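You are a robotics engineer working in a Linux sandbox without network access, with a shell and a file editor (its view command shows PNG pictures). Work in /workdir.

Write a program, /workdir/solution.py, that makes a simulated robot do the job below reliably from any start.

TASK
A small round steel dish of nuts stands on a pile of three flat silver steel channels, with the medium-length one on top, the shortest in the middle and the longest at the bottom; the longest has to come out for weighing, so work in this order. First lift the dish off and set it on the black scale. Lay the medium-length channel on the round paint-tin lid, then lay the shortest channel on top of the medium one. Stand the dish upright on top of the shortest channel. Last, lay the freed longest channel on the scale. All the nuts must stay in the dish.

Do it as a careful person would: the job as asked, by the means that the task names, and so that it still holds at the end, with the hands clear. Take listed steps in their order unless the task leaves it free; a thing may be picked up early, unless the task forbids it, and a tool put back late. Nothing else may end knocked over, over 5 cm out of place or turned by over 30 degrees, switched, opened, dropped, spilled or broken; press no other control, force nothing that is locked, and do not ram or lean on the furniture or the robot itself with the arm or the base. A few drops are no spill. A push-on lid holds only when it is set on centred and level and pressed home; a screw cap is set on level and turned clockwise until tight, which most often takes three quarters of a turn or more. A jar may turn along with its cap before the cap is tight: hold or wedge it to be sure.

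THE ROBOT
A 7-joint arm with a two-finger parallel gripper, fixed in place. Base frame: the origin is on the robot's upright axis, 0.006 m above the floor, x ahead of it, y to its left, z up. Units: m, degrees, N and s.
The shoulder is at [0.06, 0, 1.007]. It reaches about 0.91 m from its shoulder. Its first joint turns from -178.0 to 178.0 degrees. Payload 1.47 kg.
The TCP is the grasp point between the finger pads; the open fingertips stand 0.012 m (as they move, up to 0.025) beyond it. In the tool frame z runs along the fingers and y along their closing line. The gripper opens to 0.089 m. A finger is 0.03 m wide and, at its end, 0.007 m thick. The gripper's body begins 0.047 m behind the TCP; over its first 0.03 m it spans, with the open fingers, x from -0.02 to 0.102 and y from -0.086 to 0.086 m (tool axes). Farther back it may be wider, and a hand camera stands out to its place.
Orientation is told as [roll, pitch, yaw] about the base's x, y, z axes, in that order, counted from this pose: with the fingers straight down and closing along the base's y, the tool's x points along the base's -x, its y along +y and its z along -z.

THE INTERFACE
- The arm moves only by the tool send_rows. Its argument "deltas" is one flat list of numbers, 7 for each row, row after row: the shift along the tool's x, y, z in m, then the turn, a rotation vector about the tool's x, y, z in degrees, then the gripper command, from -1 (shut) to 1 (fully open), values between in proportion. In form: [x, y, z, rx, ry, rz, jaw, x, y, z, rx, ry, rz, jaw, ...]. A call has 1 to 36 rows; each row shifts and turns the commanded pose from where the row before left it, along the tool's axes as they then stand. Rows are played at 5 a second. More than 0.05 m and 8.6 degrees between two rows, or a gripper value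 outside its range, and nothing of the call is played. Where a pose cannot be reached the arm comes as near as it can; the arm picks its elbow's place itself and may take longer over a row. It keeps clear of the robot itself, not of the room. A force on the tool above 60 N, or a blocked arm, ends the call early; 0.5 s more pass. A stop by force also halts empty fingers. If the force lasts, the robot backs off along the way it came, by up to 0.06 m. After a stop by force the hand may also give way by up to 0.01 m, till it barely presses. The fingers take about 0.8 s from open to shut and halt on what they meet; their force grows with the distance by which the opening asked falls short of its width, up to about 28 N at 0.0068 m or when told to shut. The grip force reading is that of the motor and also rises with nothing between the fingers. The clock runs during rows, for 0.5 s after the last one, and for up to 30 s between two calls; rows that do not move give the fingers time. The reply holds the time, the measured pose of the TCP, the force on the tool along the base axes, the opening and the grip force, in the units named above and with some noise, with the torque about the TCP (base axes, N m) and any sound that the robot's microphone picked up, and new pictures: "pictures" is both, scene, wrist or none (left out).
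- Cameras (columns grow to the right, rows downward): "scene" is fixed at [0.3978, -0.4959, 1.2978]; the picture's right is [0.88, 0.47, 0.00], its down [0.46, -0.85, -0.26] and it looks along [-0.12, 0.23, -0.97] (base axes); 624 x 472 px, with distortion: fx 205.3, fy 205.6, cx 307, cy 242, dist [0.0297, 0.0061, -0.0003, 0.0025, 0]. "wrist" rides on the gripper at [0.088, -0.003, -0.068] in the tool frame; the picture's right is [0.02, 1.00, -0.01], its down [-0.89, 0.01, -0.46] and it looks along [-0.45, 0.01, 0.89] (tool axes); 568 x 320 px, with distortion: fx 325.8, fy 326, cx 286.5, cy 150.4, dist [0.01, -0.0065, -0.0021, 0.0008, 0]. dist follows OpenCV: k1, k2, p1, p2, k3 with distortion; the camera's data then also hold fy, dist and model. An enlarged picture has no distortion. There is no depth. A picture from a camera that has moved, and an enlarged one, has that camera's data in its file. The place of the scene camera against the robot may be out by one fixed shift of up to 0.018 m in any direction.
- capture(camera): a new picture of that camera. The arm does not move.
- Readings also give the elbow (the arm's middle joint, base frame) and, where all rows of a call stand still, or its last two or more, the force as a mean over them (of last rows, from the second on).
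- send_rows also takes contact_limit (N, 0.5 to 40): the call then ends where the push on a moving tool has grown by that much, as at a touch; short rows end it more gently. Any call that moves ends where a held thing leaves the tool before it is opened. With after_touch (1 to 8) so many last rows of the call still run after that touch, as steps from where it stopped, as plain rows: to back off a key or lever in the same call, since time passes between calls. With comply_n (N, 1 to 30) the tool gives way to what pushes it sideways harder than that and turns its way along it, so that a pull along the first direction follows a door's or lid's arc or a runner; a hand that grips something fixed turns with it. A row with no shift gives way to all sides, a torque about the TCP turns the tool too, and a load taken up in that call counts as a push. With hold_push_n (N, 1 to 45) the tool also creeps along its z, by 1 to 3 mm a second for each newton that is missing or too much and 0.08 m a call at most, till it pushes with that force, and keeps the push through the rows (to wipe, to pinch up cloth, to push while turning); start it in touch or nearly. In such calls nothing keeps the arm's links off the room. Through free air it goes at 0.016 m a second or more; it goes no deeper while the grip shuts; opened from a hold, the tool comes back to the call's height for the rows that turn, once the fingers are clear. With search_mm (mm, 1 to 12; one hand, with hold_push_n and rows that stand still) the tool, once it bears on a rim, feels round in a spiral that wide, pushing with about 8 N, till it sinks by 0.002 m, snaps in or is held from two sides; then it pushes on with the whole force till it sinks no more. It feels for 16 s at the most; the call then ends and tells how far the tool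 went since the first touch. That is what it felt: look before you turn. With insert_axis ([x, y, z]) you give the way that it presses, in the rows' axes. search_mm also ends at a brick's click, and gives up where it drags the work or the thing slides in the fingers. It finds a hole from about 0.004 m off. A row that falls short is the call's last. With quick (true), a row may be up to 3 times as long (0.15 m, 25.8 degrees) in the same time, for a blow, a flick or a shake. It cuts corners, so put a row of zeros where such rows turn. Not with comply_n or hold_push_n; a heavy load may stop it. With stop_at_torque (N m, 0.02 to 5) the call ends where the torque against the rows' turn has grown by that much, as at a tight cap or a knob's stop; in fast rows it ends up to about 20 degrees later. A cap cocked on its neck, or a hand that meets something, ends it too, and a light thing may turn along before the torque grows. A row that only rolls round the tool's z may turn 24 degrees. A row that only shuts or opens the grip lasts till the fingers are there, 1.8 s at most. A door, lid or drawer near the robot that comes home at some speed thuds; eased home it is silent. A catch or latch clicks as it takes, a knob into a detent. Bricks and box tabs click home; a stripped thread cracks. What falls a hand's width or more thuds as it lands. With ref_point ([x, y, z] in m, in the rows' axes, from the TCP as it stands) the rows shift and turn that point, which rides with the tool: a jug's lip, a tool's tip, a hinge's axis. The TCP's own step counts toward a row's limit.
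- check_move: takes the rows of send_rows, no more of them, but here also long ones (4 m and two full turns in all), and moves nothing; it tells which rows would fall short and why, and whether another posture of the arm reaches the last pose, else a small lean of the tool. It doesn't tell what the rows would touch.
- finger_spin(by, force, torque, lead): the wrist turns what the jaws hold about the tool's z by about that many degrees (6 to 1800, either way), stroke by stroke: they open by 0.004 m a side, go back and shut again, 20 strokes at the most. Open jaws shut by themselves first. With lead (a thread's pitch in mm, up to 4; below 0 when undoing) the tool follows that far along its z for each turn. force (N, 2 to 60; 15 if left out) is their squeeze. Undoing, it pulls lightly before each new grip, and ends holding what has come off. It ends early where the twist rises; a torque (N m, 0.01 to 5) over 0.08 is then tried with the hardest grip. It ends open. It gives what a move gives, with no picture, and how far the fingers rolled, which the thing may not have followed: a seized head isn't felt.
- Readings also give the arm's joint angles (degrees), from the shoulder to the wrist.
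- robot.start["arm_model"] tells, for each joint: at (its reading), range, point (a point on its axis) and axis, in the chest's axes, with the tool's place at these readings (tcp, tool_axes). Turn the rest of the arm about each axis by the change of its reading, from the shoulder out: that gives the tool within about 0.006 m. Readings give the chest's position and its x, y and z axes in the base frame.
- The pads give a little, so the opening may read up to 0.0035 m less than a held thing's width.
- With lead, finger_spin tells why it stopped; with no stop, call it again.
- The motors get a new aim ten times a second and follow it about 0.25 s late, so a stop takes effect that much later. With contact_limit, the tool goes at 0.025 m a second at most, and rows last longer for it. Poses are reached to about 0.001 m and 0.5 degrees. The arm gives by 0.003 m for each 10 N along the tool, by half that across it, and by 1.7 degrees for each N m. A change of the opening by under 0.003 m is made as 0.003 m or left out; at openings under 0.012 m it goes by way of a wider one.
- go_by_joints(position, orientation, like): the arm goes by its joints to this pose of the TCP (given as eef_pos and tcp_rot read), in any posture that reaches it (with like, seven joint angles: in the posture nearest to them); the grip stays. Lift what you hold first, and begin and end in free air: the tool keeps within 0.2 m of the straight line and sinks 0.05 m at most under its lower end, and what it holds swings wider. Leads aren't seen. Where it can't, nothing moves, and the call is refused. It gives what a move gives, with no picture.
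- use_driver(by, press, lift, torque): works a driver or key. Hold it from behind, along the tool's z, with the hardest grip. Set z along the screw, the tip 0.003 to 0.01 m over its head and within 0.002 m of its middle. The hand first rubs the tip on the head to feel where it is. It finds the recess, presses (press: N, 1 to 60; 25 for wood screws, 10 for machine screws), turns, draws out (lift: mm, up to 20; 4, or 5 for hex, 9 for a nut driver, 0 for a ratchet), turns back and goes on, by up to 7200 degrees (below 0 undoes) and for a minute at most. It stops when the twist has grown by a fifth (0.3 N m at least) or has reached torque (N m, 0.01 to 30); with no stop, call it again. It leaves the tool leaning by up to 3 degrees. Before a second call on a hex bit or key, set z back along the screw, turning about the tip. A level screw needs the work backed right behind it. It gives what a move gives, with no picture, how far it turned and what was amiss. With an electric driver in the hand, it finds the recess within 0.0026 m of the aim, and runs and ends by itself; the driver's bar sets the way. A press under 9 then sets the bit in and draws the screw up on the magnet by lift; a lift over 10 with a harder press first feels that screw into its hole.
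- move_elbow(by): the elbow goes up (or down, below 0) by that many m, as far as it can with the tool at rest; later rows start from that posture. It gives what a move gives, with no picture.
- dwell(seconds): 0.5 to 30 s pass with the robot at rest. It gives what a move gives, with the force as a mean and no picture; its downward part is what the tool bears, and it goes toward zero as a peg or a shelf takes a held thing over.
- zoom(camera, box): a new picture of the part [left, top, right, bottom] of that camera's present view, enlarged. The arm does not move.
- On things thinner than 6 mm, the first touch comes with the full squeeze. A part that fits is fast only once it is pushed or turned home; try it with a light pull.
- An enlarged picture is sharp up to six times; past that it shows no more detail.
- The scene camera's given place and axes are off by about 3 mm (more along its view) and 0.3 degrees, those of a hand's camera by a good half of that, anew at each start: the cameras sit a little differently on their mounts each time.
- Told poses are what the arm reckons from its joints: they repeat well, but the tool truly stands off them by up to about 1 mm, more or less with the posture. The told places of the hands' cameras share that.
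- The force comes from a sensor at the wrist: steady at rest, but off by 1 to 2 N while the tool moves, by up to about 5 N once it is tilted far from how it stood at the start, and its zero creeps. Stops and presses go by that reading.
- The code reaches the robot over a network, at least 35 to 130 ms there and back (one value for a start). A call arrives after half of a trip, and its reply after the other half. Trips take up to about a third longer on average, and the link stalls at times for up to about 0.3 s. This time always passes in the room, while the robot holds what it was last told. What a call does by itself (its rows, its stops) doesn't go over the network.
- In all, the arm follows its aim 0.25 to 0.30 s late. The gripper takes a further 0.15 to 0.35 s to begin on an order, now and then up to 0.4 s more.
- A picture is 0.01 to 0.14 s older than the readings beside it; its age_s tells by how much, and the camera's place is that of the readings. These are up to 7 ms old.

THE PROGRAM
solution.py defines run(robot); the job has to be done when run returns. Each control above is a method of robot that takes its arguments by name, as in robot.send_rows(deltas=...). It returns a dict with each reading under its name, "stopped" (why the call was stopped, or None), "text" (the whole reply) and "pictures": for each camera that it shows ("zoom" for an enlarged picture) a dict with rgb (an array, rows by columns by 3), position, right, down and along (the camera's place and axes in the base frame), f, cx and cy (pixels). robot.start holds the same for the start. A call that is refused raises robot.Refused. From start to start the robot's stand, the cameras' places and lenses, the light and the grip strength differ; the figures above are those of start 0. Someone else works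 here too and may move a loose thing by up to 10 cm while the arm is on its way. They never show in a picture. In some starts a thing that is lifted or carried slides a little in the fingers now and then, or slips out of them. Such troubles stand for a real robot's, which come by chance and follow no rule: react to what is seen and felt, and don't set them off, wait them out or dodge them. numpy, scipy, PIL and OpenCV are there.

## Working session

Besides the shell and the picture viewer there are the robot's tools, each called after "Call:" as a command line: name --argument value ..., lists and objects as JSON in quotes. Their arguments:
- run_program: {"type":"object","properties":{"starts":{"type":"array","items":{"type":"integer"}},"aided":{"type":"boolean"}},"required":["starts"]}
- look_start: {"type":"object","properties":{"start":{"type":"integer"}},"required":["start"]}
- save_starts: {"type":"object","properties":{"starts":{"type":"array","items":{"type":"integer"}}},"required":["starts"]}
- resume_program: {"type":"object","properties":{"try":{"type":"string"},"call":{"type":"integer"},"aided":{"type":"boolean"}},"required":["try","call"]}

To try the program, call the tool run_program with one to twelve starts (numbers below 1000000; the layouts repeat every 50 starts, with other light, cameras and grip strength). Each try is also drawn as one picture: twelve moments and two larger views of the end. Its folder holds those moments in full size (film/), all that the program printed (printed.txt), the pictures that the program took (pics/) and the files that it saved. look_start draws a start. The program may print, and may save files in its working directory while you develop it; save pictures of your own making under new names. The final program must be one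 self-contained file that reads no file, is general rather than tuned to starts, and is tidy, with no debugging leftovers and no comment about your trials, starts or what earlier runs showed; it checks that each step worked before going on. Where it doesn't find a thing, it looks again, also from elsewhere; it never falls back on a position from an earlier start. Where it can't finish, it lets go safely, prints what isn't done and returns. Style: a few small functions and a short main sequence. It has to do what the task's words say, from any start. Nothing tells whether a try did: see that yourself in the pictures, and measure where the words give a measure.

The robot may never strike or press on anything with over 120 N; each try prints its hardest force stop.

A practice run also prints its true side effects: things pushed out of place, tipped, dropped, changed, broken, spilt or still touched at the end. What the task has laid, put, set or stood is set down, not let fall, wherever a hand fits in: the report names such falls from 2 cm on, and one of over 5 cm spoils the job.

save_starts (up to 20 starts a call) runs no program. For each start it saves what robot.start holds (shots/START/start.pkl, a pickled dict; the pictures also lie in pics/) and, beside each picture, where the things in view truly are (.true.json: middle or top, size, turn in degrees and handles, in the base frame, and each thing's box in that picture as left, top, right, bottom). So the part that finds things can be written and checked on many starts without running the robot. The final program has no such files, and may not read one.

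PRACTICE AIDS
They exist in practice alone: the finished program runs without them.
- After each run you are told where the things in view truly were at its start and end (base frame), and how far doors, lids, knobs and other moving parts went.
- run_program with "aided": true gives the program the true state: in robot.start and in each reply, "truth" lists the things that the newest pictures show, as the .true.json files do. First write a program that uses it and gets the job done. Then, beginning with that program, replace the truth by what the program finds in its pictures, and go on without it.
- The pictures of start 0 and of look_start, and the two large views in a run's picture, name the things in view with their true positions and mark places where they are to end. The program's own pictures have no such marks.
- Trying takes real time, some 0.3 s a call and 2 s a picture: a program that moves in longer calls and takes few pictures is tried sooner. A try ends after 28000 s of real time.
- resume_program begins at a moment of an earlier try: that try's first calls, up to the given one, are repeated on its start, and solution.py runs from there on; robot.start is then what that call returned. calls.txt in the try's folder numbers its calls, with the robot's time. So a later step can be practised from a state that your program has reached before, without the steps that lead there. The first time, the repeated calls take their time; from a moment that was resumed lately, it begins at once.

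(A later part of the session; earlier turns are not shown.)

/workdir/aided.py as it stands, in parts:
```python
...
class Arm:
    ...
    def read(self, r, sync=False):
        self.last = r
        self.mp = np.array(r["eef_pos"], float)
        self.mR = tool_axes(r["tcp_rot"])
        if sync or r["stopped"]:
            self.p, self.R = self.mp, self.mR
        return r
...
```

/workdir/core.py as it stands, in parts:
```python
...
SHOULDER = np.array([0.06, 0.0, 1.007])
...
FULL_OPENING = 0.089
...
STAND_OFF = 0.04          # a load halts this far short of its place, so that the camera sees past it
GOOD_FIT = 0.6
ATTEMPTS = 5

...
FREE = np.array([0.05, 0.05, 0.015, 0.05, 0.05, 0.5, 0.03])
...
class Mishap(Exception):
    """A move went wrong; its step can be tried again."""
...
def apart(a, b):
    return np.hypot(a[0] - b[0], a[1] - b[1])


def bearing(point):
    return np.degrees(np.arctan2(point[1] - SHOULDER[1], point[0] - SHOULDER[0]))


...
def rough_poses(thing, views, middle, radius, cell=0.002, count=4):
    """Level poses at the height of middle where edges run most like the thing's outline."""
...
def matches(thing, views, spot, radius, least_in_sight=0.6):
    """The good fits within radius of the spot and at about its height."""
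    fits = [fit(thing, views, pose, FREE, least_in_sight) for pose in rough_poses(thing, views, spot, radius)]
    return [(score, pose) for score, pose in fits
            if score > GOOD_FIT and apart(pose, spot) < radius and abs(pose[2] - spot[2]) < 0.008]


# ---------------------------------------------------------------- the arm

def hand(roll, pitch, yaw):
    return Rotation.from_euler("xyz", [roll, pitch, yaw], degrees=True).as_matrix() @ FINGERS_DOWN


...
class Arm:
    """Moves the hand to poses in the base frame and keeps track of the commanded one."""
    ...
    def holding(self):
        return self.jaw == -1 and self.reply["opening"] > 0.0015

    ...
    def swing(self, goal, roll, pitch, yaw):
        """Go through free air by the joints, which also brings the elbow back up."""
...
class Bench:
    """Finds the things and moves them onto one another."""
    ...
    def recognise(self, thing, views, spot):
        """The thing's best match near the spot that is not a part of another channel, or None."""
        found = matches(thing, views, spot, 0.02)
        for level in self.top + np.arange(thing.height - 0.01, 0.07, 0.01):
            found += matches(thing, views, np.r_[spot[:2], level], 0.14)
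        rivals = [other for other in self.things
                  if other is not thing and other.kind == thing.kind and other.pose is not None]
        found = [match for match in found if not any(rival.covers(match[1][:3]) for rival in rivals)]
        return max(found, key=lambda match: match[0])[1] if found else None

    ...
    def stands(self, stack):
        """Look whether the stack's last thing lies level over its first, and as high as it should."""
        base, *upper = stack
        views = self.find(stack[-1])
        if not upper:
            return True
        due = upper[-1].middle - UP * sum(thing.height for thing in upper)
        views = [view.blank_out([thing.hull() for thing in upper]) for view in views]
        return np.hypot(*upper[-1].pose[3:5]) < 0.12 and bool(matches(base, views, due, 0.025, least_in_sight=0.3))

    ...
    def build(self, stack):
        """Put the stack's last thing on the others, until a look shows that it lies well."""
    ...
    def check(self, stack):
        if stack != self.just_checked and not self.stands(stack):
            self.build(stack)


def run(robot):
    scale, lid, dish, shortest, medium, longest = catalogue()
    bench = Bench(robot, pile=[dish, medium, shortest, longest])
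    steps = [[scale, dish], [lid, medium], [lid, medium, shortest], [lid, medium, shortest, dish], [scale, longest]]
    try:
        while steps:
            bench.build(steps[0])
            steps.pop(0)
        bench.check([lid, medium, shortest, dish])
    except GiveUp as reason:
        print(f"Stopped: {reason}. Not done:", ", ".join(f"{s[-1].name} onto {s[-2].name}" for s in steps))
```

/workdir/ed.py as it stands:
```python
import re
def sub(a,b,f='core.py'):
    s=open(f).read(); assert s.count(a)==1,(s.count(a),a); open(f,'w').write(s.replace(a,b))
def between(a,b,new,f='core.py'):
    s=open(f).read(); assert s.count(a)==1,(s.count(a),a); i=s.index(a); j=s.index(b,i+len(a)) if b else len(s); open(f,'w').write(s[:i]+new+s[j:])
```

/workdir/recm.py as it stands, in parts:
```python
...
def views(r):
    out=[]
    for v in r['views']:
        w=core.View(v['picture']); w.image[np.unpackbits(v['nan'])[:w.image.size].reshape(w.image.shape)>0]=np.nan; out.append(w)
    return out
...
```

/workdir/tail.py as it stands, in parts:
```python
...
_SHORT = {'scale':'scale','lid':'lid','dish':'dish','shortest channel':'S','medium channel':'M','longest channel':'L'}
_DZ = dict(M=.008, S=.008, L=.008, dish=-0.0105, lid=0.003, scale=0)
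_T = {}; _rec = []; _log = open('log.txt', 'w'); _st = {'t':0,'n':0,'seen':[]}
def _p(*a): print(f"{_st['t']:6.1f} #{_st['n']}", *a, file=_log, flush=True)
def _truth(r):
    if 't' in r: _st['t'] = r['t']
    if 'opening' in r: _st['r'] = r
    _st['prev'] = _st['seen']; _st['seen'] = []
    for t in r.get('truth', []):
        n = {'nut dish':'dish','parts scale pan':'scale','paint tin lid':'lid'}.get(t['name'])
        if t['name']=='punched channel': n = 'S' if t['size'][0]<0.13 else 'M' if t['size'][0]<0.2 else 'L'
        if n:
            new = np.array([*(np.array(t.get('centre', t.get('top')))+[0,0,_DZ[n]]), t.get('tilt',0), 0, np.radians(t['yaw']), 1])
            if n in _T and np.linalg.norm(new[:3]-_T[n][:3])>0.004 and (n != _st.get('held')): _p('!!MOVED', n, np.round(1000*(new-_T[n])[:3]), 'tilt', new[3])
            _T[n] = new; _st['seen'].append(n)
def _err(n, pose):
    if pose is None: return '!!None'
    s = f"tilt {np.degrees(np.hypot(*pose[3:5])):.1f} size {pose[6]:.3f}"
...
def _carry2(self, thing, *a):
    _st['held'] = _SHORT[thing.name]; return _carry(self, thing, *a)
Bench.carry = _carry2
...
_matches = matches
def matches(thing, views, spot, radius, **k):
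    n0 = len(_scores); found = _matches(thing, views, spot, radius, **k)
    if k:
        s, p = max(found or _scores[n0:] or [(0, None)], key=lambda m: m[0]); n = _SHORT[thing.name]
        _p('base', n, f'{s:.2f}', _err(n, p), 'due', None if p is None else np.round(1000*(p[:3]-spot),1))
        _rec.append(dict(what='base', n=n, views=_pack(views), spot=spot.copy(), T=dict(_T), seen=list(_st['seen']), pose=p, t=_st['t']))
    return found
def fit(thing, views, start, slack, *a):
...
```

```bash
cd /workdir && grep -v touch runs/011_start13/log.txt | cut -c1-140
```

```text
   0.0 #0 sighting scale 0.98 err [ -6.6 -13.9  -6. ] dyaw -1.3 tilt 0.4 size 0.979 (true tilt 0) 
  10.8 #4 recognise scale 0.99/0.73 err [1.4 0.1 0.3] dyaw -0.5 tilt 0.2 size 0.994 (true tilt 0) 2.5s
  10.8 #4 sighting dish 1.00 err [ -5.7 -11.9   0.8] dyaw 0.0 tilt 0.1 size 0.997 (true tilt 0) 
  21.9 #8 recognise dish 1.00/0.66 at [ 0.4604 -0.4979  0.8171] yaw -0.0 tilt 0.6 size 1.004 1.4s
  27.2 #10 confirm dish 1.00 at [ 0.458  -0.4977  0.8154] yaw -0.0 tilt 0.3 size 1.002 shift [-2.4  0.2 -1.8]
  37.8 #16 confirm scale 1.00 err [-2.2 -0.7 -0.9] dyaw -0.7 tilt 0.2 size 0.993 (true tilt 0) shift [-3.6 -0.8 -1.1]
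  57.3 #25 recognise dish 1.00/0.57 err [ 1.8 -0.8 -0.4] dyaw 0.0 tilt 0.4 size 1.006 (true tilt 0) 1.3s
  57.3 #25 base scale 0.99 err [ 1.4 -0.1 -0.3] dyaw -0.4 tilt 0.5 size 0.997 (true tilt 0) due [ 2.6 -2.3  0.6]
  57.3 #25 stands ['scale', 'dish'] true offset [-3.  3.  4.] tilt 0.0
  63.8 #27 sighting lid 0.52 err [456.7 349.7  -0.7] dyaw 0.0 tilt 0.0 size 0.998 (true tilt 1) 
  63.8 #27 sighting lid 0.51 err [423.7 340.3  -0.7] dyaw 0.0 tilt 0.0 size 0.997 (true tilt 1) 
  68.0 #29 sighting lid 0.87 at [ 0.2312 -0.6938  0.7733] yaw -0.1 tilt 0.1 size 1.000
  77.2 #33 recognise lid 0.91/0.64 at [ 0.2284 -0.6938  0.7757] yaw -1.9 tilt 1.7 size 0.999 2.2s
  87.5 #37 recognise M 0.89/0.70 at [ 0.4603 -0.498   0.8149] yaw 225.5 tilt 0.5 size 1.002 1.9s
  92.9 #39 confirm M 0.80 at [ 0.4579 -0.4979  0.8139] yaw 225.4 tilt 0.5 size 1.000 shift [-2.4  0.1 -1. ]
 109.9 #48 hand M 0.92 at [ 0.2201 -0.6577  0.8382] yaw 283.9 tilt 0.2 size 1.002 shift [ 1.1 -2.8 -1.7]
 110.8 #49 confirm lid 1.00 at [ 0.2291 -0.6944  0.7745] yaw -1.9 tilt 1.7 size 0.997 shift [ 0.6 -0.7 -1.2]
 128.2 #58 recognise M 0.90/0.55 at [ 0.2298 -0.6905  0.7908] yaw 283.7 tilt 1.6 size 1.005 2.2s
 128.2 #58 base lid 0.91 at [ 0.229  -0.6943  0.7741] yaw 0.1 tilt 1.9 size 0.999 due [-0.8 -3.7 -0.7]
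 128.2 #58 stands ['lid', 'M']
 138.9 #62 recognise S 0.89/0.65 at [ 0.4605 -0.498   0.7982] yaw 225.6 tilt 1.0 size 1.004 1.9s
 144.4 #64 confirm S 0.89 at [ 0.458  -0.4976  0.7975] yaw 225.7 tilt 1.0 size 1.003 shift [-2.5  0.4 -0.7]
 159.9 #73 hand S 0.76 at [ 0.2195 -0.6529  0.8313] yaw 284.0 tilt 2.8 size 1.004 shift [-0.8 -1.3 -0.4]
 160.8 #74 confirm M 0.90 at [ 0.2293 -0.6903  0.7903] yaw 284.1 tilt 1.5 size 1.005 shift [-0.5  0.2 -0.5]
 177.8 #83 recognise S 0.77/0.58 at [ 0.2301 -0.6908  0.8069] yaw 283.5 tilt 1.4 size 1.000 2.0s
 177.8 #83 base lid 0.93 at [ 0.2285 -0.694   0.7757] yaw -2.2 tilt 2.6 size 0.997 due [-1.6 -3.2  0.8]
 177.8 #83 stands ['lid', 'M', 'S']
 183.1 #84 !!MOVED M [-230. -192.  -24.] tilt 1.0
 183.1 #84 !!MOVED S [-229. -192.    8.] tilt 1.0
 188.1 #87 recognise dish 1.00/0.81 err [ 1.7 -0.7 -0.4] dyaw 0.0 tilt 0.7 size 1.005 (true tilt 0) 1.4s
 193.3 #89 confirm dish 1.00 err [-0.5 -1.5 -2.3] dyaw 0.0 tilt 0.4 size 1.002 (true tilt 0) shift [-2.2 -0.8 -2. ]
 206.1 #95 confirm S 0.87 at [ 0.2273 -0.6887  0.8065] yaw 283.3 tilt 1.4 size 0.999 shift [-2.9  2.2 -0.5]
 224.9 #104 recognise dish 1.00/0.76 at [ 0.2281 -0.6869  0.8094] yaw 0.0 tilt 1.7 size 1.006 1.3s
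 224.9 #104 base lid 0.88 at [ 0.2284 -0.6935  0.7778] yaw -1.6 tilt 1.4 size 0.999 due [ 0.3 -6.6  4.3]
 224.9 #104 stands ['lid', 'M', 'S', 'dish']
 229.5 #105 !!MOVED dish [-428. -355.  -27.] tilt 1.0
 234.5 #108 recognise scale 0.99/0.75 err [ 1.7 -0.1 -0.3] dyaw -0.4 tilt 0.6 size 0.997 (true tilt 0) 2.4s
 245.5 #112 recognise L 1.00/0.57 at [ 0.4602 -0.4981  0.7823] yaw 225.5 tilt 0.3 size 1.002 2.1s
 251.1 #114 confirm L 1.00 at [ 0.4578 -0.4976  0.7817] yaw 225.5 tilt 0.2 size 1.001 shift [-2.4  0.5 -0.6]
 266.3 #123 hand L 1.00 err [-0.9 -0.7 -0.7] dyaw 0.3 tilt 0.4 size 1.002 (true tilt 0) shift [-0.  -0.1 -0.4]
 267.2 #124 confirm scale 1.00 err [-1.1 -0.9 -1. ] dyaw -0.6 tilt 0.3 size 0.996 (true tilt 0) shift [-2.8 -0.8 -0.6]
 287.9 #133 recognise L 1.00/0.57 err [ 1.6 -0.7  0.7] dyaw 0.3 tilt 0.4 size 1.003 (true tilt 0) 2.1s
 287.9 #133 base scale 0.98 err [ 1.5 -0.4 -1.3] dyaw -0.5 tilt 0.8 size 1.001 (true tilt 0) due [-0.2  2.2 -2. ]
 287.9 #133 stands ['scale', 'L'] true offset [ 0. -2. 16.] tilt 0.0
 298.1 #137 recognise dish 1.00/0.75 at [ 0.2281 -0.6869  0.8093] yaw -0.1 tilt 1.9 size 1.006 1.3s
 298.1 #137 base lid 0.86 at [ 0.2292 -0.6942  0.7754] yaw -0.1 tilt 0.9 size 0.999 due [ 1.  -7.3  2.1]
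 298.1 #137 stands ['lid', 'M', 'S', 'dish']
 298.1 #137 END
```

View /workdir/runs/011_start13/film.png

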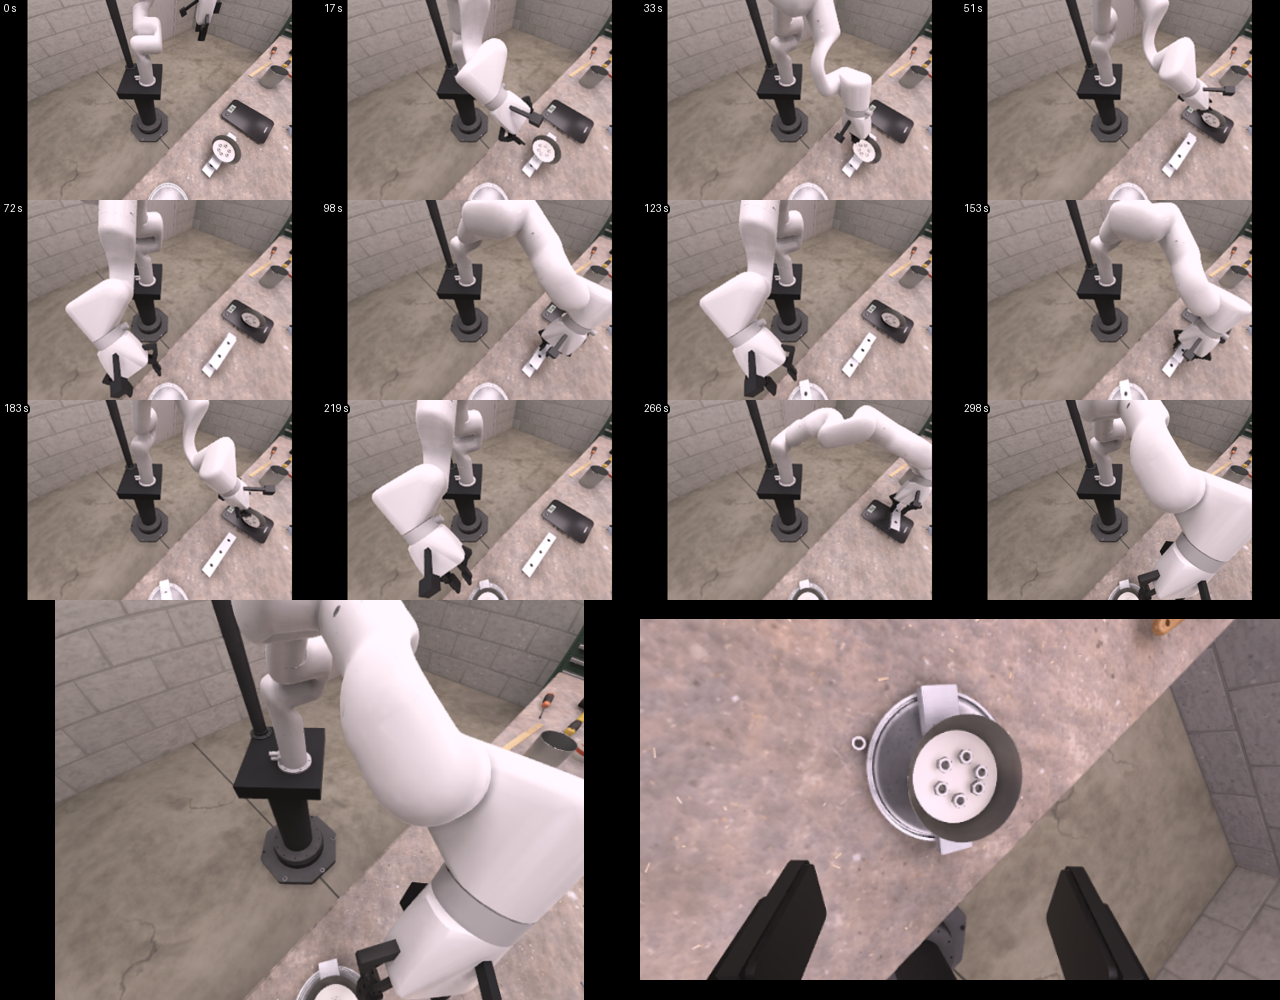

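```bash
cd /workdir && python3 - <<'E'
from ed import *
sub('''            self.build(stack)


def run''','''            self.build(stack)

    def stand_back(self):
        yaw = bearing(self.arm.at) + 180
        self.arm.swing(SHOULDER + 0.33 * hand(0, 0, yaw)[:, 0], 0, 0, yaw)


def run''')
sub('''for s in steps))
''','''for s in steps))
    bench.stand_back()
''')
f='tail.py'
sub("    _st['held'] = _SHORT[thing.name]; return","    _st['held'] = _SHORT[thing.name]; _st['dirty'].add(_st['held']); return",f)
sub("'seen':[]}","'seen':[],'dirty':set()}",f)
sub("(n != _st.get('held')):","n not in _st['dirty']:",f)
sub("            _T[n] = new; _st['seen'].append(n)\n","            _T[n] = new; _st['seen'].append(n)\n            if n != _st.get('held'): _st['dirty'].discard(n)\n",f)
E
cat core.py tail.py > solution.py
```

```text
(no output)
```

Call:
run_program --starts '[19,58,60,51,62,50,52,53]' --aided true

```text
start 19: the program ran to its end; ended at 293 s after 134 calls; force stops 0; side effects: none; picture: runs/012_start19/film.png
truly, at the start (base frame, m): nut dish middle [0.409, -0.525, 0.814], turned -142.0 degrees; parts scale pan top [0.6, -0.386, 0.769], turned -150.0 degrees; punched channel middle [0.409, -0.525, 0.791], turned -142.0 degrees; paint tin lid middle [0.203, -0.733, 0.757], turned -87.0 degrees; punched channel middle [0.409, -0.525, 0.775], turned -142.0 degrees; punched channel middle [0.409, -0.525, 0.759], turned -142.0 degrees; nut middle [0.402, -0.506, 0.806], turned -180.0 degrees; nut middle [0.388, -0.523, 0.806], turned -157.0 degrees; nut middle [0.423, -0.51, 0.806], turned 157.0 degrees; nut middle [0.393, -0.538, 0.806], turned 88.0 degrees; parts scale tare button middle [0.5, -0.324, 0.77], slid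 to -0.0 (shut 0.0, open 0.002); nut middle [0.429, -0.531, 0.806], turned 134.0 degrees; nut middle [0.413, -0.546, 0.806], turned 111.0 degrees
truly, at the end (base frame, m): nut dish middle [0.201, -0.733, 0.807], turned -157.0 degrees; parts scale pan top [0.6, -0.386, 0.769], turned -150.0 degrees; punched channel middle [0.202, -0.73, 0.768], turned -78.0 degrees; paint tin lid middle [0.203, -0.733, 0.757], turned -87.0 degrees; punched channel middle [0.599, -0.387, 0.777], turned -132.0 degrees; parts scale tare button middle [0.5, -0.324, 0.77], slid to -0.0 (shut 0.0, open 0.002); nut middle [0.198, -0.711, 0.8], turned 164.0 degrees
truly, parts that move: parts scale tare button slides from 0 (shut) to 2 (open) mm: -0 at the start, -0 to -0 on the way, -0 at the end

start 58: the program ran to its end; ended at 299 s after 134 calls; force stops 0; side effects: none; picture: runs/012_start58/film.png
truly, at the start (base frame, m): nut dish middle [0.433, -0.54, 0.819], turned -142.0 degrees; parts scale pan top [0.631, -0.393, 0.774], turned -139.0 degrees; punched channel middle [0.433, -0.54, 0.796], turned -142.0 degrees; paint tin lid middle [0.228, -0.74, 0.763], turned -159.0 degrees; punched channel middle [0.433, -0.54, 0.78], turned -142.0 degrees; punched channel middle [0.433, -0.54, 0.764], turned -142.0 degrees; parts scale tare button middle [0.521, -0.352, 0.775], slid to -0.0 (shut 0.0, open 0.002); nut middle [0.425, -0.52, 0.811], turned -180.0 degrees; nut middle [0.412, -0.537, 0.811], turned -157.0 degrees; nut middle [0.447, -0.524, 0.811], turned 157.0 degrees; nut middle [0.416, -0.553, 0.811], turned 88.0 degrees; nut middle [0.453, -0.545, 0.811], turned 134.0 degrees; nut middle [0.437, -0.56, 0.811], turned 111.0 degrees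; parts scale middle [0.619, -0.38, 0.765], turned -139.0 degrees
truly, at the end (base frame, m): nut dish middle [0.227, -0.735, 0.812], turned -164.0 degrees; parts scale pan top [0.631, -0.393, 0.774], turned -139.0 degrees; punched channel middle [0.226, -0.735, 0.774], turned -77.0 degrees; paint tin lid middle [0.228, -0.739, 0.762], turned -159.0 degrees; punched channel middle [0.631, -0.394, 0.782], turned -122.0 degrees; parts scale tare button middle [0.521, -0.352, 0.775], slid to -0.0 (shut 0.0, open 0.002)
truly, parts that move: parts scale tare button slides from 0 (shut) to 2 (open) mm: -0 at the start, -0 to -0 on the way, -0 at the end

start 60: the program ran to its end; ended at 299 s after 140 calls; force stops 0; side effects: none; picture: runs/012_start60/film.png
truly, at the start (base frame, m): nut dish middle [0.414, -0.526, 0.814], turned -141.0 degrees; parts scale pan top [0.628, -0.374, 0.769], turned -130.0 degrees; punched channel middle [0.414, -0.526, 0.791], turned -141.0 degrees; paint tin lid middle [0.261, -0.714, 0.757], turned -143.0 degrees; punched channel middle [0.414, -0.526, 0.775], turned -141.0 degrees; punched channel middle [0.414, -0.526, 0.759], turned -141.0 degrees; parts scale tare button middle [0.513, -0.349, 0.77], slid to -0.0 (shut 0.0, open 0.002); parts scale middle [0.614, -0.363, 0.76], turned -130.0 degrees
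truly, at the end (base frame, m): nut dish middle [0.257, -0.702, 0.807], turned -156.0 degrees; parts scale pan top [0.628, -0.374, 0.769], turned -130.0 degrees; punched channel middle [0.257, -0.706, 0.768], turned -75.0 degrees; paint tin lid middle [0.261, -0.714, 0.757], turned -143.0 degrees; punched channel middle [0.628, -0.375, 0.777], turned -114.0 degrees
truly, parts that move: parts scale tare button slides from 0 (shut) to 2 (open) mm: -0 at the start, -0 to -0 on the way, -0 at the end

start 51: the program ran to its end; ended at 288 s after 134 calls; force stops 0; side effects: none; picture: runs/012_start51/film.png
truly, at the start (base frame, m): 
truly, at the end (base frame, m): nut dish middle [0.213, -0.634, 0.808], turned -154.0 degrees; parts scale pan top [0.631, -0.379, 0.773], turned -145.0 degrees; punched channel middle [0.21, -0.631, 0.769], turned -77.0 degrees; paint tin lid middle [0.212, -0.635, 0.758], turned -134.0 degrees; punched channel middle [0.629, -0.379, 0.781], turned -110.0 degrees; nut middle [0.231, -0.645, 0.801], turned 124.0 degrees; parts scale tare button middle [0.526, -0.325, 0.774], slid to -0.0 (shut 0.0, open 0.002)
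truly, parts that move: parts scale tare button slides from 0 (shut) to 2 (open) mm: -0 at the start, -0 to -0 on the way, -0 at the end

start 62: the program ran to its end; ended at 295 s after 134 calls; force stops 0; side effects: none; picture: runs/012_start62/film.png
truly, at the start (base frame, m): 
truly, at the end (base frame, m): nut dish middle [0.272, -0.577, 0.808], turned -152.0 degrees; parts scale pan top [0.676, -0.33, 0.773], turned -133.0 degrees; punched channel middle [0.265, -0.575, 0.77], turned -70.0 degrees; paint tin lid middle [0.268, -0.582, 0.759], turned -114.0 degrees; punched channel middle [0.676, -0.331, 0.781], turned -98.0 degrees; nut middle [0.268, -0.556, 0.801], turned 170.0 degrees; nut middle [0.251, -0.57, 0.801], turned -167.0 degrees; nut middle [0.289, -0.564, 0.801], turned 147.0 degrees; nut middle [0.251, -0.585, 0.801], turned 77.0 degrees; nut middle [0.289, -0.585, 0.801], turned 123.0 degrees; nut middle [0.27, -0.596, 0.801], turned 102.0 degrees; parts scale tare button middle [0.562, -0.299, 0.774], slid to -0.0 (shut 0.0, open 0.002)
truly, parts that move: parts scale tare button slides from 0 (shut) to 2 (open) mm: -0 at the start, -0 to -0 on the way, -0 at the end

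start 50: the program ran to its end; ended at 294 s after 134 calls; force stops 0; side effects: none; picture: runs/012_start50/film.png
truly, at the start (base frame, m): nut dish middle [0.467, -0.419, 0.816], turned -129.0 degrees; parts scale pan top [0.626, -0.234, 0.772], turned -145.0 degrees; punched channel middle [0.467, -0.419, 0.794], turned -129.0 degrees; paint tin lid middle [0.361, -0.648, 0.76], turned 173.0 degrees; punched channel middle [0.467, -0.419, 0.778], turned -129.0 degrees; punched channel middle [0.467, -0.419, 0.762], turned -129.0 degrees; nut middle [0.455, -0.402, 0.809], turned -167.0 degrees; nut middle [0.446, -0.421, 0.809], turned -144.0 degrees; nut middle [0.454, -0.436, 0.809], turned 101.0 degrees; nut middle [0.477, -0.401, 0.809], turned 170.0 degrees; nut middle [0.475, -0.438, 0.809], turned 124.0 degrees; nut middle [0.488, -0.42, 0.809], turned 147.0 degrees; parts scale tare button middle [0.522, -0.18, 0.773], slid to -0.0 (shut 0.0, open 0.002); parts scale middle [0.616, -0.219, 0.763], turned -145.0 degrees
truly, at the end (base frame, m): nut dish middle [0.363, -0.648, 0.81], turned -148.0 degrees; parts scale pan top [0.626, -0.234, 0.772], turned -145.0 degrees; punched channel middle [0.358, -0.644, 0.771], turned -65.0 degrees; paint tin lid middle [0.362, -0.648, 0.76], turned 173.0 degrees; punched channel middle [0.626, -0.234, 0.78], turned -145.0 degrees; parts scale tare button middle [0.522, -0.18, 0.773], slid to -0.0 (shut 0.0, open 0.002)
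truly, parts that move: parts scale tare button slides from 0 (shut) to 2 (open) mm: -0 at the start, -0 to -0 on the way, -0 at the end

start 52: the program ran to its end; ended at 288 s after 134 calls; force stops 0; side effects: none; picture: runs/012_start52/film.png
truly, at the start (base frame, m): nut dish middle [0.449, -0.536, 0.816], turned -138.0 degrees; parts scale pan top [0.644, -0.373, 0.771], turned -129.0 degrees; punched channel middle [0.449, -0.536, 0.793], turned -138.0 degrees; paint tin lid middle [0.243, -0.721, 0.759], turned -116.0 degrees; punched channel middle [0.449, -0.536, 0.777], turned -138.0 degrees; punched channel middle [0.449, -0.536, 0.761], turned -138.0 degrees; nut middle [0.441, -0.517, 0.808], turned -176.0 degrees; nut middle [0.428, -0.535, 0.808], turned -153.0 degrees; nut middle [0.463, -0.52, 0.808], turned 161.0 degrees; parts scale tare button middle [0.529, -0.349, 0.772], slid to -0.0 (shut 0.0, open 0.002); nut middle [0.434, -0.55, 0.808], turned 92.0 degrees; nut middle [0.47, -0.54, 0.808], turned 138.0 degrees; nut middle [0.455, -0.556, 0.808], turned 115.0 degrees; parts scale middle [0.63, -0.361, 0.762], turned -129.0 degrees
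truly, at the end (base frame, m): nut dish middle [0.237, -0.71, 0.808], turned -157.0 degrees; parts scale pan top [0.644, -0.373, 0.771], turned -129.0 degrees; punched channel middle [0.241, -0.714, 0.77], turned -76.0 degrees; paint tin lid middle [0.244, -0.721, 0.759], turned -116.0 degrees; punched channel middle [0.645, -0.375, 0.779], turned -112.0 degrees; parts scale tare button middle [0.529, -0.349, 0.772], slid to -0.0 (shut 0.0, open 0.002); nut middle [0.235, -0.689, 0.801], turned 164.0 degrees; nut middle [0.217, -0.701, 0.8], turned -173.0 degrees; nut middle [0.255, -0.7, 0.801], turned 141.0 degrees
truly, parts that move: parts scale tare button slides from 0 (shut) to 2 (open) mm: -0 at the start, -0 to -0 on the way, -0 at the end

start 53: the program ran to its end; ended at 292 s after 134 calls; force stops 0; side effects: none; picture: runs/012_start53/film.png
truly, at the start (base frame, m): nut dish middle [0.411, -0.451, 0.824], turned -138.0 degrees; parts scale pan top [0.614, -0.306, 0.779], turned -127.0 degrees; punched channel middle [0.411, -0.451, 0.801], turned -138.0 degrees; paint tin lid middle [0.218, -0.596, 0.767], turned -100.0 degrees; punched channel middle [0.411, -0.451, 0.769], turned -138.0 degrees; parts scale tare button middle [0.498, -0.288, 0.78], slid to -0.0 (shut 0.0, open 0.002); parts scale middle [0.6, -0.295, 0.77], turned -127.0 degrees; nut middle [0.403, -0.432, 0.817], turned -176.0 degrees; nut middle [0.425, -0.435, 0.817], turned 161.0 degrees; nut middle [0.39, -0.45, 0.817], turned -153.0 degrees; nut middle [0.432, -0.455, 0.817], turned 138.0 degrees
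truly, at the end (base frame, m): nut dish middle [0.218, -0.589, 0.816], turned -161.0 degrees; parts scale pan top [0.614, -0.306, 0.779], turned -127.0 degrees; punched channel middle [0.216, -0.591, 0.778], turned -75.0 degrees; paint tin lid middle [0.218, -0.596, 0.767], turned -101.0 degrees; punched channel middle [0.614, -0.307, 0.787], turned -127.0 degrees; nut middle [0.218, -0.568, 0.808], turned 161.0 degrees; nut middle [0.199, -0.58, 0.809], turned -176.0 degrees; nut middle [0.237, -0.579, 0.809], turned 138.0 degrees; nut middle [0.198, -0.596, 0.809], turned 70.0 degrees; nut middle [0.235, -0.601, 0.809], turned 116.0 degrees; nut middle [0.215, -0.61, 0.809], turned 92.0 degrees; parts scale tare button middle [0.498, -0.288, 0.78], slid to -0.0 (shut 0.0, open 0.002)
truly, parts that move: parts scale tare button slides from 0 (shut) to 2 (open) mm: -0 at the start, -0 to -0 on the way, -0 at the end
```

```bash
cd /workdir; cat > st.py <<'E'
import sys,glob,re,collections
a=collections.defaultdict(list)
for f in sorted(sum((glob.glob(f'runs/{p}*/log.txt') for p in sys.argv[1:]),[])):
    sl=[]
    for l in open(f):
        w=l.split()
        if '!!' in l: print(f[5:-8],l.strip()[:150])
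        if len(w)>4 and w[2] in('recognise','confirm','hand','base'):
            a[w[2]+' '+w[3]].append([float(x) for x in w[4].split('/')])
        if len(w)>2 and w[2]=='hand':
            z=float(l.split('shift')[1].strip(' []\n').split()[-1])
            if z<-4: sl.append(f'{w[3]}{z:.0f}')
    if sl: print(f[5:-8],'slid',*sl)
print(' | '.join(f"{k} {min(x[0] for x in v):.2f}"+(f"/{max(x[1] for x in v):.2f}" if len(v[0])>1 else '') for k,v in sorted(a.items())))
E
python3 st.py 012
```

```text
012_start19 32.6 #13 !!MOVED dish [3. 3. 0.] tilt 1.0
012_start51 slid M-4
012_start58 slid S-5
012_start60 21.7 #8 recognise dish 0.00/0.49 !!None 1.5s
012_start62 192.0 #88 !!MOVED dish [-1.  6.  0.] tilt 0.0
base lid 0.84 | base scale 0.92 | confirm L 1.00 | confirm M 0.65 | confirm S 0.85 | confirm dish 0.97 | confirm lid 1.00 | confirm scale 0.98 | hand L 0.86 | hand M 0.75 | hand S 0.65 | recognise L 0.98/0.69 | recognise M 0.88/0.73 | recognise S 0.80/0.67 | recognise dish 0.00/0.83 | recognise lid 0.85/0.69 | recognise scale 0.96/0.75
```

```bash
cd /workdir && cat > t_abs.py <<'E'
import pickle,glob,sys,numpy as np,core,recm,collections
from core import *
from multiprocessing import Pool
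def job(f):
    R=[r for r in pickle.load(open(f,'rb')) if r['what']=='recognise' and r['pose'] is not None]; out=[]
    # survey index -> things that are not there
    plan={0:['lid','dish','S','M'],1:['lid','scale'],2:['lid','S'],3:['dish','S','M','L','scale'],4:['dish'],5:['dish'],11:['M']}
    for i,ns in plan.items():
        r=R[i]; vs=recm.views(r)
        for n in ns:
            th=recm.TH[n]; core.GOOD_FIT=0.3; found=[]
            for level in r['top']+np.arange(th.height-0.01,0.07,0.01): found+=core.matches(th,vs,np.r_[r['spot'][:2],level],0.14)
            s,p=max(found,key=lambda m:m[0]) if found else (0,np.zeros(3))
            out.append((f"{n}@{r['n']}{i}",round(s,2),f[5:-8],np.round(p[:3]-np.r_[r['spot'][:2],r['top']],3)))
    return out
if __name__=='__main__':
    a=collections.defaultdict(list)
    for o in Pool(2).map(job,sorted(glob.glob('runs/01[12]*/rec.pkl'))):
        for k,*v in o: a[k].append(v)
    for k,v in sorted(a.items()): v.sort(key=lambda x:-x[0]); print(k,*[x[0] for x in v[:4]],v[0][1],v[0][2])
E
OMP_NUM_THREADS=1 OPENBLAS_NUM_THREADS=1 python3 t_abs.py
```

```text
L@lid3 0.45 0.44 0.43 0.41 012_start53 [0.041 0.016 0.013]
M@L11 0.84 0.83 0.83 0.83 012_start51 [0.025 0.021 0.016]
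M@lid3 0.51 0.44 0.43 0.43 012_start60 [0.089 0.097 0.014]
M@scale0 0.54 0.53 0.53 0.53 012_start53 [-0.047  0.042  0.019]
S@dish2 0.72 0.7 0.69 0.67 012_start58 [-0.089  0.06   0.033]
S@lid3 0.64 0.59 0.59 0.58 012_start50 [0.032 0.124 0.015]
S@scale0 0.82 0.75 0.75 0.74 012_start51 [-0.112 -0.073  0.061]
dish@M4 0.47 0.44 0.43 0.43 012_start19 [0.099 0.046 0.003]
dish@M5 0.52 0.51 0.49 0.48 012_start19 [0.003 0.006 0.062]
dish@lid3 0.49 0.49 0.48 0.47 011_start13 [-0.006 -0.022  0.041]
dish@scale0 0.55 0.49 0.47 0.47 011_start13 [0.079 0.015 0.015]
lid@dish1 0.4 0.39 0.39 0.38 012_start19 [ 0.068 -0.008  0.001]
lid@dish2 0.46 0.44 0.42 0.42 011_start13 [-0.009 -0.019  0.003]
lid@scale0 0.37 0.37 0.35 0.35 012_start19 [-0.006  0.084  0.024]
scale@dish1 0.46 0.45 0.45 0.45 012_start19 [0.027 0.031 0.019]
scale@lid3 0.4 0.37 0.37 0.37 012_start19 [-0.006 -0.073  0.066]
```

```bash
cd /workdir && grep -h "recognise S" runs/012_start{51,62}/log.txt | cut -c1-50; grep "confirm M 0.[67]" runs/012*/log.txt | cut -c1-160; python3 recm.py 1 2 008_start9:166.6 011_start13:177.8 012_start51:$(grep "recognise S" runs/012_start51/log.txt | tail -1 | awk '{print $1}')
```

```text
 125.3 #58 recognise S 0.96/0.66 at [ 0.4203 -0.53
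 163.9 #79 recognise S 0.83/0.67 at [ 0.2113 -0.63
 130.3 #58 recognise S 0.93/0.67 at [ 0.4794 -0.47
 170.3 #79 recognise S 0.82/0.62 at [ 0.2671 -0.57
runs/012_start19/log.txt: 151.1 #70 confirm M 0.77 err [ 3.8 -2.2 -0.9] dyaw -0.2 tilt 2.0 size 1.009 (true tilt 2) shift [-0.5 -0.1 -0.1]
runs/012_start50/log.txt: 151.4 #70 confirm M 0.72 err [ 0.9 -0.8 -1.4] dyaw -0.1 tilt 2.8 size 1.008 (true tilt 2) shift [ 0.8  0.1 -0.2]
runs/012_start51/log.txt: 146.8 #70 confirm M 0.65 err [ 2.1 -2.4  0.1] dyaw 0.4 tilt 0.6 size 1.005 (true tilt 0) shift [ 0.9 -0.7 -0.1]
runs/012_start53/log.txt:  84.2 #35 confirm M 0.78 err [0.4 0.7 1.2] dyaw -0.5 tilt 2.9 size 0.999 (true tilt 0) shift [ 0.2  1.1 -2. ]
runs/012_start62/log.txt:  85.2 #35 confirm M 0.79 at [ 0.4818 -0.4754  0.8006] yaw 221.4 tilt 0.6 size 0.993 shift [ 1.9 -3.6 -0.4]
```

View /workdir/m.png

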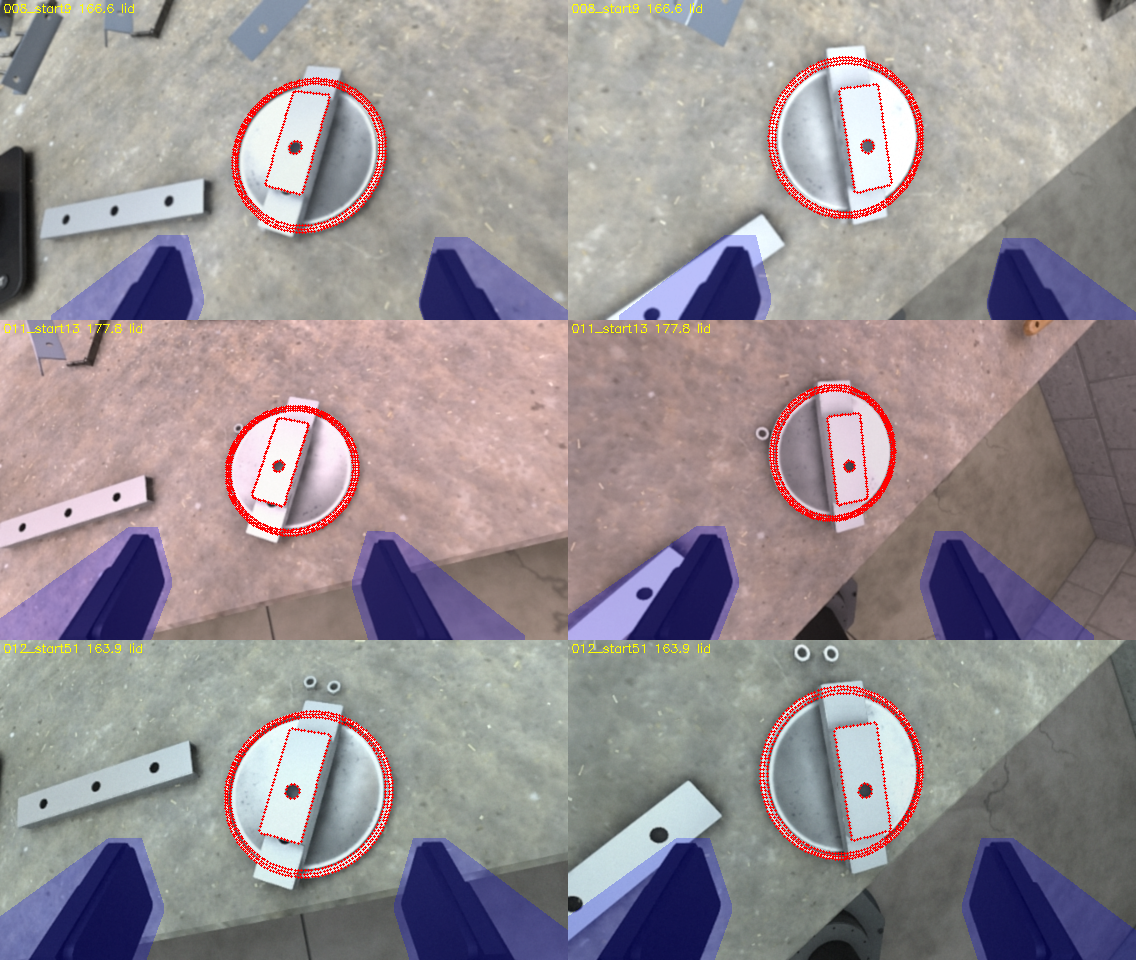

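```bash
cd /workdir && python3 - <<'E'
from ed import *
between('def matches(','# ---------------------------------------------------------------- the arm','''def matches(thing, views, spot, radius, least_in_sight=0.6, credit=0):
    """The good fits within radius of the spot and at about its height."""
    fits = [fit(thing, views, pose, FREE, least_in_sight) for pose in rough_poses(thing, views, spot, radius)]
    return [(score + credit, pose) for score, pose in fits
            if score + credit > GOOD_FIT and apart(pose, spot) < radius and abs(pose[2] - spot[2]) < 0.008]


''')
sub("matches(thing, views, spot, 0.02)","matches(thing, views, spot, 0.02, credit=0.08)")
sub("GOOD_FIT = 0.6\n","GOOD_FIT = 0.62\n")
sub("0.025, least_in_sight=0.3))","0.025, 0.3, credit=0.08))")
f='tail.py'
sub("def matches(thing, views, spot, radius, **k):\n    n0 = len(_scores); found = _matches(thing, views, spot, radius, **k)\n    if k:","def matches(thing, views, spot, radius, *a, **k):\n    n0 = len(_scores); found = _matches(thing, views, spot, radius, *a, **k)\n    if a:",f)
E
cat > inj.py <<'E'

# ======================= practice-only fault injection
# events: ('drop', n, k, metres travelled) | ('thing', n, k, dx, dy) | ('support', n, k, dx, dy) | ('aside', n, k, metres); k = which transfer of n
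_transfer, _move, _run2 = Bench.transfer, Arm.move, run
_inj = {'count': {}, 'drop': None}
def _transfer2(self, thing, support):
    n = _SHORT[thing.name]; k = _inj['count'][n] = _inj['count'].get(n, 0) + 1
    _inj['drop'] = _inj['aside'] = None
    for e in _inj['plan']:
        if e[1:3] == (n, k):
            _p('!!inject', e)
            if e[0] in ('drop', 'aside'): _inj[e[0]] = e[3]
            else: (thing if e[0] == 'thing' else support).pose[:2] += e[3:5]
    return _transfer(self, thing, support)
def _move2(self, goal, axes=None, **k):
    d = np.linalg.norm(goal - self.at)
    if _inj.get('aside') and self.holding() and k.get('feel'):
        off = _inj['aside'] * hand(0, 0, self.reply['tcp_rot'][2])[:, 1]; _move(self, self.at + off); goal = goal + off
    if _inj['drop'] is not None and self.holding() and d > 0:
        if d > _inj['drop']:
            f = _inj['drop'] / d; _inj['drop'] = None
            ax = self.axes if axes is None else self.axes @ Rotation.from_rotvec(f * Rotation.from_matrix(self.axes.T @ axes).as_rotvec()).as_matrix()
            _move(self, self.at + f * (goal - self.at), ax, **k)
            j = 2 * (self.reply['opening'] + 0.008) / FULL_OPENING - 1
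            self.reply = self.robot.send_rows(deltas=([0]*6+[j])*4 + ([0]*6+[-1])*4)
            raise Mishap('injected drop')
        _inj['drop'] -= d
    return _move(self, goal, axes, **k)
Bench.transfer, Arm.move = _transfer2, _move2
def run(robot):
    _inj['plan'] = min(_PLANS, key=lambda p: np.linalg.norm(np.array(p[0]) - robot.start['eef_pos']))[1]
    _run2(robot)
E
cat > mk.py <<'E'
import sys,pickle
s=open('core.py').read()+open('tail.py').read()
if len(sys.argv)>1:
    P=eval(sys.argv[1]); s+=open('inj.py').read()+'_PLANS = '+repr([(list(map(float,pickle.load(open(f'shots/{k}/start.pkl','rb'))['eef_pos'])),v) for k,v in P.items()])+'\n'
compile(s,'x','exec'); open('solution.py','w').write(s)
E
python3 mk.py "{54:[('drop','dish',1,0.012),('drop','M',1,0.02),('drop','S',1,0.02),('drop','L',1,0.02)],55:[('drop','M',1,0.10),('drop','S',1,0.16),('drop','L',1,0.12)],56:[('support','dish',1,0.06,0.03),('support','M',1,0.05,-0.03),('support','S',1,0.04,0.01),('thing','L',1,0.05,0.05),('support','dish',3,0.0,0.05),('thing','dish',4,0.04,0.0)],57:[('aside','S',1,0.008),('drop','M',1,0.2)]}"
```

```text
(no output)
```

Call:
run_program --starts '[54,55,56,57]' --aided true

```text
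start 54: the program ran to its end; ended at 352 s after 162 calls; force stops 0; side effects: none; picture: runs/013_start54/film.png
truly, at the start (base frame, m): nut dish middle [0.435, -0.441, 0.815], turned -131.0 degrees; parts scale pan top [0.613, -0.255, 0.771], turned -111.0 degrees; punched channel middle [0.435, -0.441, 0.793], turned -131.0 degrees; paint tin lid middle [0.253, -0.674, 0.759], turned -157.0 degrees; punched channel middle [0.435, -0.441, 0.777], turned -131.0 degrees; punched channel middle [0.435, -0.441, 0.761], turned -131.0 degrees; nut middle [0.446, -0.423, 0.808], turned 168.0 degrees; nut middle [0.424, -0.423, 0.808], turned -169.0 degrees; parts scale tare button middle [0.496, -0.268, 0.772], slid to -0.0 (shut 0.0, open 0.002); nut middle [0.456, -0.443, 0.808], turned 145.0 degrees; nut middle [0.414, -0.442, 0.808], turned -146.0 degrees; nut middle [0.421, -0.457, 0.808], turned 99.0 degrees; nut middle [0.443, -0.46, 0.808], turned 122.0 degrees; parts scale middle [0.596, -0.249, 0.762], turned -111.0 degrees
truly, at the end (base frame, m): nut dish middle [0.613, -0.254, 0.785], turned -100.0 degrees; parts scale pan top [0.613, -0.255, 0.771], turned -111.0 degrees; punched channel middle [0.392, -0.384, 0.761], turned -136.0 degrees; paint tin lid middle [0.253, -0.674, 0.759], turned -157.0 degrees; punched channel middle [0.442, -0.449, 0.768], turned -132.0 degrees; punched channel middle [0.436, -0.442, 0.761], turned -131.0 degrees; parts scale tare button middle [0.496, -0.268, 0.772], slid to -0.0 (shut 0.0, open 0.002); parts scale middle [0.596, -0.249, 0.762], turned -111.0 degrees
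truly, parts that move: parts scale tare button slides from 0 (shut) to 2 (open) mm: -0 at the start, -0 to -0 on the way, -0 at the end
Moving the dish: injected drop
Moving the medium channel: injected drop
Moving the medium channel: the fingers found no room beside the medium channel
Moving the medium channel: the fingers found no room beside the medium channel
Moving the medium channel: the lid was not felt under the medium channel
Moving the medium channel: the lid was not felt under the medium channel
Stopped: the medium channel does not lie well after 5 attempts. Not done: medium channel onto lid, shortest channel onto medium channel, dish onto shortest channel, longest channel onto scale

start 55: the program ran to its end; ended at 333 s after 165 calls; force stops 0; side effects: none; picture: runs/013_start55/film.png
truly, at the start (base frame, m): nut dish middle [0.434, -0.515, 0.832], turned -136.0 degrees; parts scale pan top [0.614, -0.362, 0.788], turned -153.0 degrees; punched channel middle [0.434, -0.515, 0.81], turned -136.0 degrees; paint tin lid middle [0.245, -0.733, 0.776], turned -81.0 degrees; punched channel middle [0.434, -0.515, 0.794], turned -136.0 degrees; punched channel middle [0.434, -0.515, 0.778], turned -136.0 degrees; parts scale tare button middle [0.518, -0.295, 0.789], slid to -0.0 (shut 0.0, open 0.002); nut middle [0.424, -0.496, 0.825], turned -174.0 degrees; parts scale middle [0.606, -0.346, 0.779], turned -153.0 degrees; nut middle [0.446, -0.498, 0.825], turned 163.0 degrees; nut middle [0.413, -0.514, 0.825], turned -151.0 degrees; nut middle [0.454, -0.518, 0.825], turned 140.0 degrees; nut middle [0.418, -0.529, 0.825], turned 94.0 degrees; nut middle [0.44, -0.535, 0.825], turned 117.0 degrees
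truly, at the end (base frame, m): nut dish middle [0.614, -0.361, 0.802], turned -113.0 degrees; parts scale pan top [0.614, -0.362, 0.788], turned -153.0 degrees; punched channel middle [0.255, -0.729, 0.788], turned -74.0 degrees; paint tin lid middle [0.245, -0.734, 0.776], turned -82.0 degrees; punched channel middle [0.434, -0.515, 0.794], turned -136.0 degrees; punched channel middle [0.434, -0.515, 0.778], turned -136.0 degrees; parts scale tare button middle [0.518, -0.295, 0.789], slid to -0.0 (shut 0.0, open 0.002)
truly, parts that move: parts scale tare button slides from 0 (shut) to 2 (open) mm: -0 at the start, -0 to -0 on the way, -0 at the end
Moving the medium channel: injected drop
The medium channel does not lie well yet.
Moving the medium channel: the lid was not felt under the medium channel
Moving the medium channel: the lid was not felt under the medium channel
Moving the medium channel: the lid was not felt under the medium channel
Stopped: the medium channel does not lie well after 5 attempts. Not done: medium channel onto lid, shortest channel onto medium channel, dish onto shortest channel, longest channel onto scale

start 56: the program ran to its end; ended at 446 s after 205 calls; force stops 0; side effects: nut dish tipped; nut on the floor; nut on the floor; nut on the floor; nut on the floor; nut on the floor; picture: runs/013_start56/film.png
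truly, at the start (base frame, m): nut dish middle [0.439, -0.437, 0.83], turned -137.0 degrees; parts scale pan top [0.649, -0.272, 0.785], turned -122.0 degrees; punched channel middle [0.439, -0.437, 0.807], turned -137.0 degrees; paint tin lid middle [0.205, -0.625, 0.772], turned -113.0 degrees; punched channel middle [0.439, -0.437, 0.775], turned -137.0 degrees; parts scale tare button middle [0.531, -0.263, 0.786], slid to -0.0 (shut 0.0, open 0.002)
truly, at the end (base frame, m): 
truly, parts that move: parts scale tare button slides from 0 (shut) to 2 (open) mm: -0 at the start, -0 to -0 on the way, -0 at the end
Moving the dish: the scale is no longer where it was
Moving the medium channel: the lid is no longer where it was
Moving the shortest channel: the medium channel is no longer where it was
Stopped: the dish is not to be seen. Not done: dish onto shortest channel, longest channel onto scale

start 57: the program ran to its end; ended at 286 s after 133 calls; force stops 0; side effects: none; picture: runs/013_start57/film.png
truly, at the start (base frame, m): nut dish middle [0.409, -0.443, 0.83], turned -135.0 degrees; parts scale pan top [0.609, -0.267, 0.786], turned -122.0 degrees; punched channel middle [0.409, -0.443, 0.808], turned -135.0 degrees; paint tin lid middle [0.202, -0.573, 0.771], turned -109.0 degrees; punched channel middle [0.409, -0.443, 0.792], turned -135.0 degrees; punched channel middle [0.409, -0.443, 0.776], turned -135.0 degrees; parts scale tare button middle [0.491, -0.259, 0.787], slid to -0.0 (shut 0.0, open 0.002); parts scale middle [0.594, -0.258, 0.777], turned -122.0 degrees; nut middle [0.421, -0.426, 0.823], turned 164.0 degrees; nut middle [0.399, -0.425, 0.823], turned -173.0 degrees; nut middle [0.429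, -0.447, 0.823], turned 141.0 degrees; nut middle [0.388, -0.443, 0.823], turned -150.0 degrees; nut middle [0.394, -0.458, 0.823], turned 95.0 degrees; nut middle [0.415, -0.463, 0.823], turned 118.0 degrees
truly, at the end (base frame, m): nut dish middle [0.613, -0.268, 0.8], turned -107.0 degrees; parts scale pan top [0.609, -0.267, 0.786], turned -122.0 degrees; punched channel middle [0.199, -0.564, 0.782], turned -77.0 degrees; paint tin lid middle [0.201, -0.572, 0.771], turned -110.0 degrees; punched channel middle [0.187, -0.568, 0.79], turned -77.0 degrees; punched channel middle [0.409, -0.443, 0.776], turned -135.0 degrees; parts scale tare button middle [0.491, -0.259, 0.787], slid to -0.0 (shut 0.0, open 0.002); parts scale middle [0.594, -0.258, 0.777], turned -122.0 degrees
truly, parts that move: parts scale tare button slides from 0 (shut) to 2 (open) mm: -0 at the start, -0 to -0 on the way, -0 at the end
Moving the medium channel: injected drop
Stopped: the shortest channel is not to be seen. Not done: shortest channel onto medium channel, dish onto shortest channel, longest channel onto scale
```

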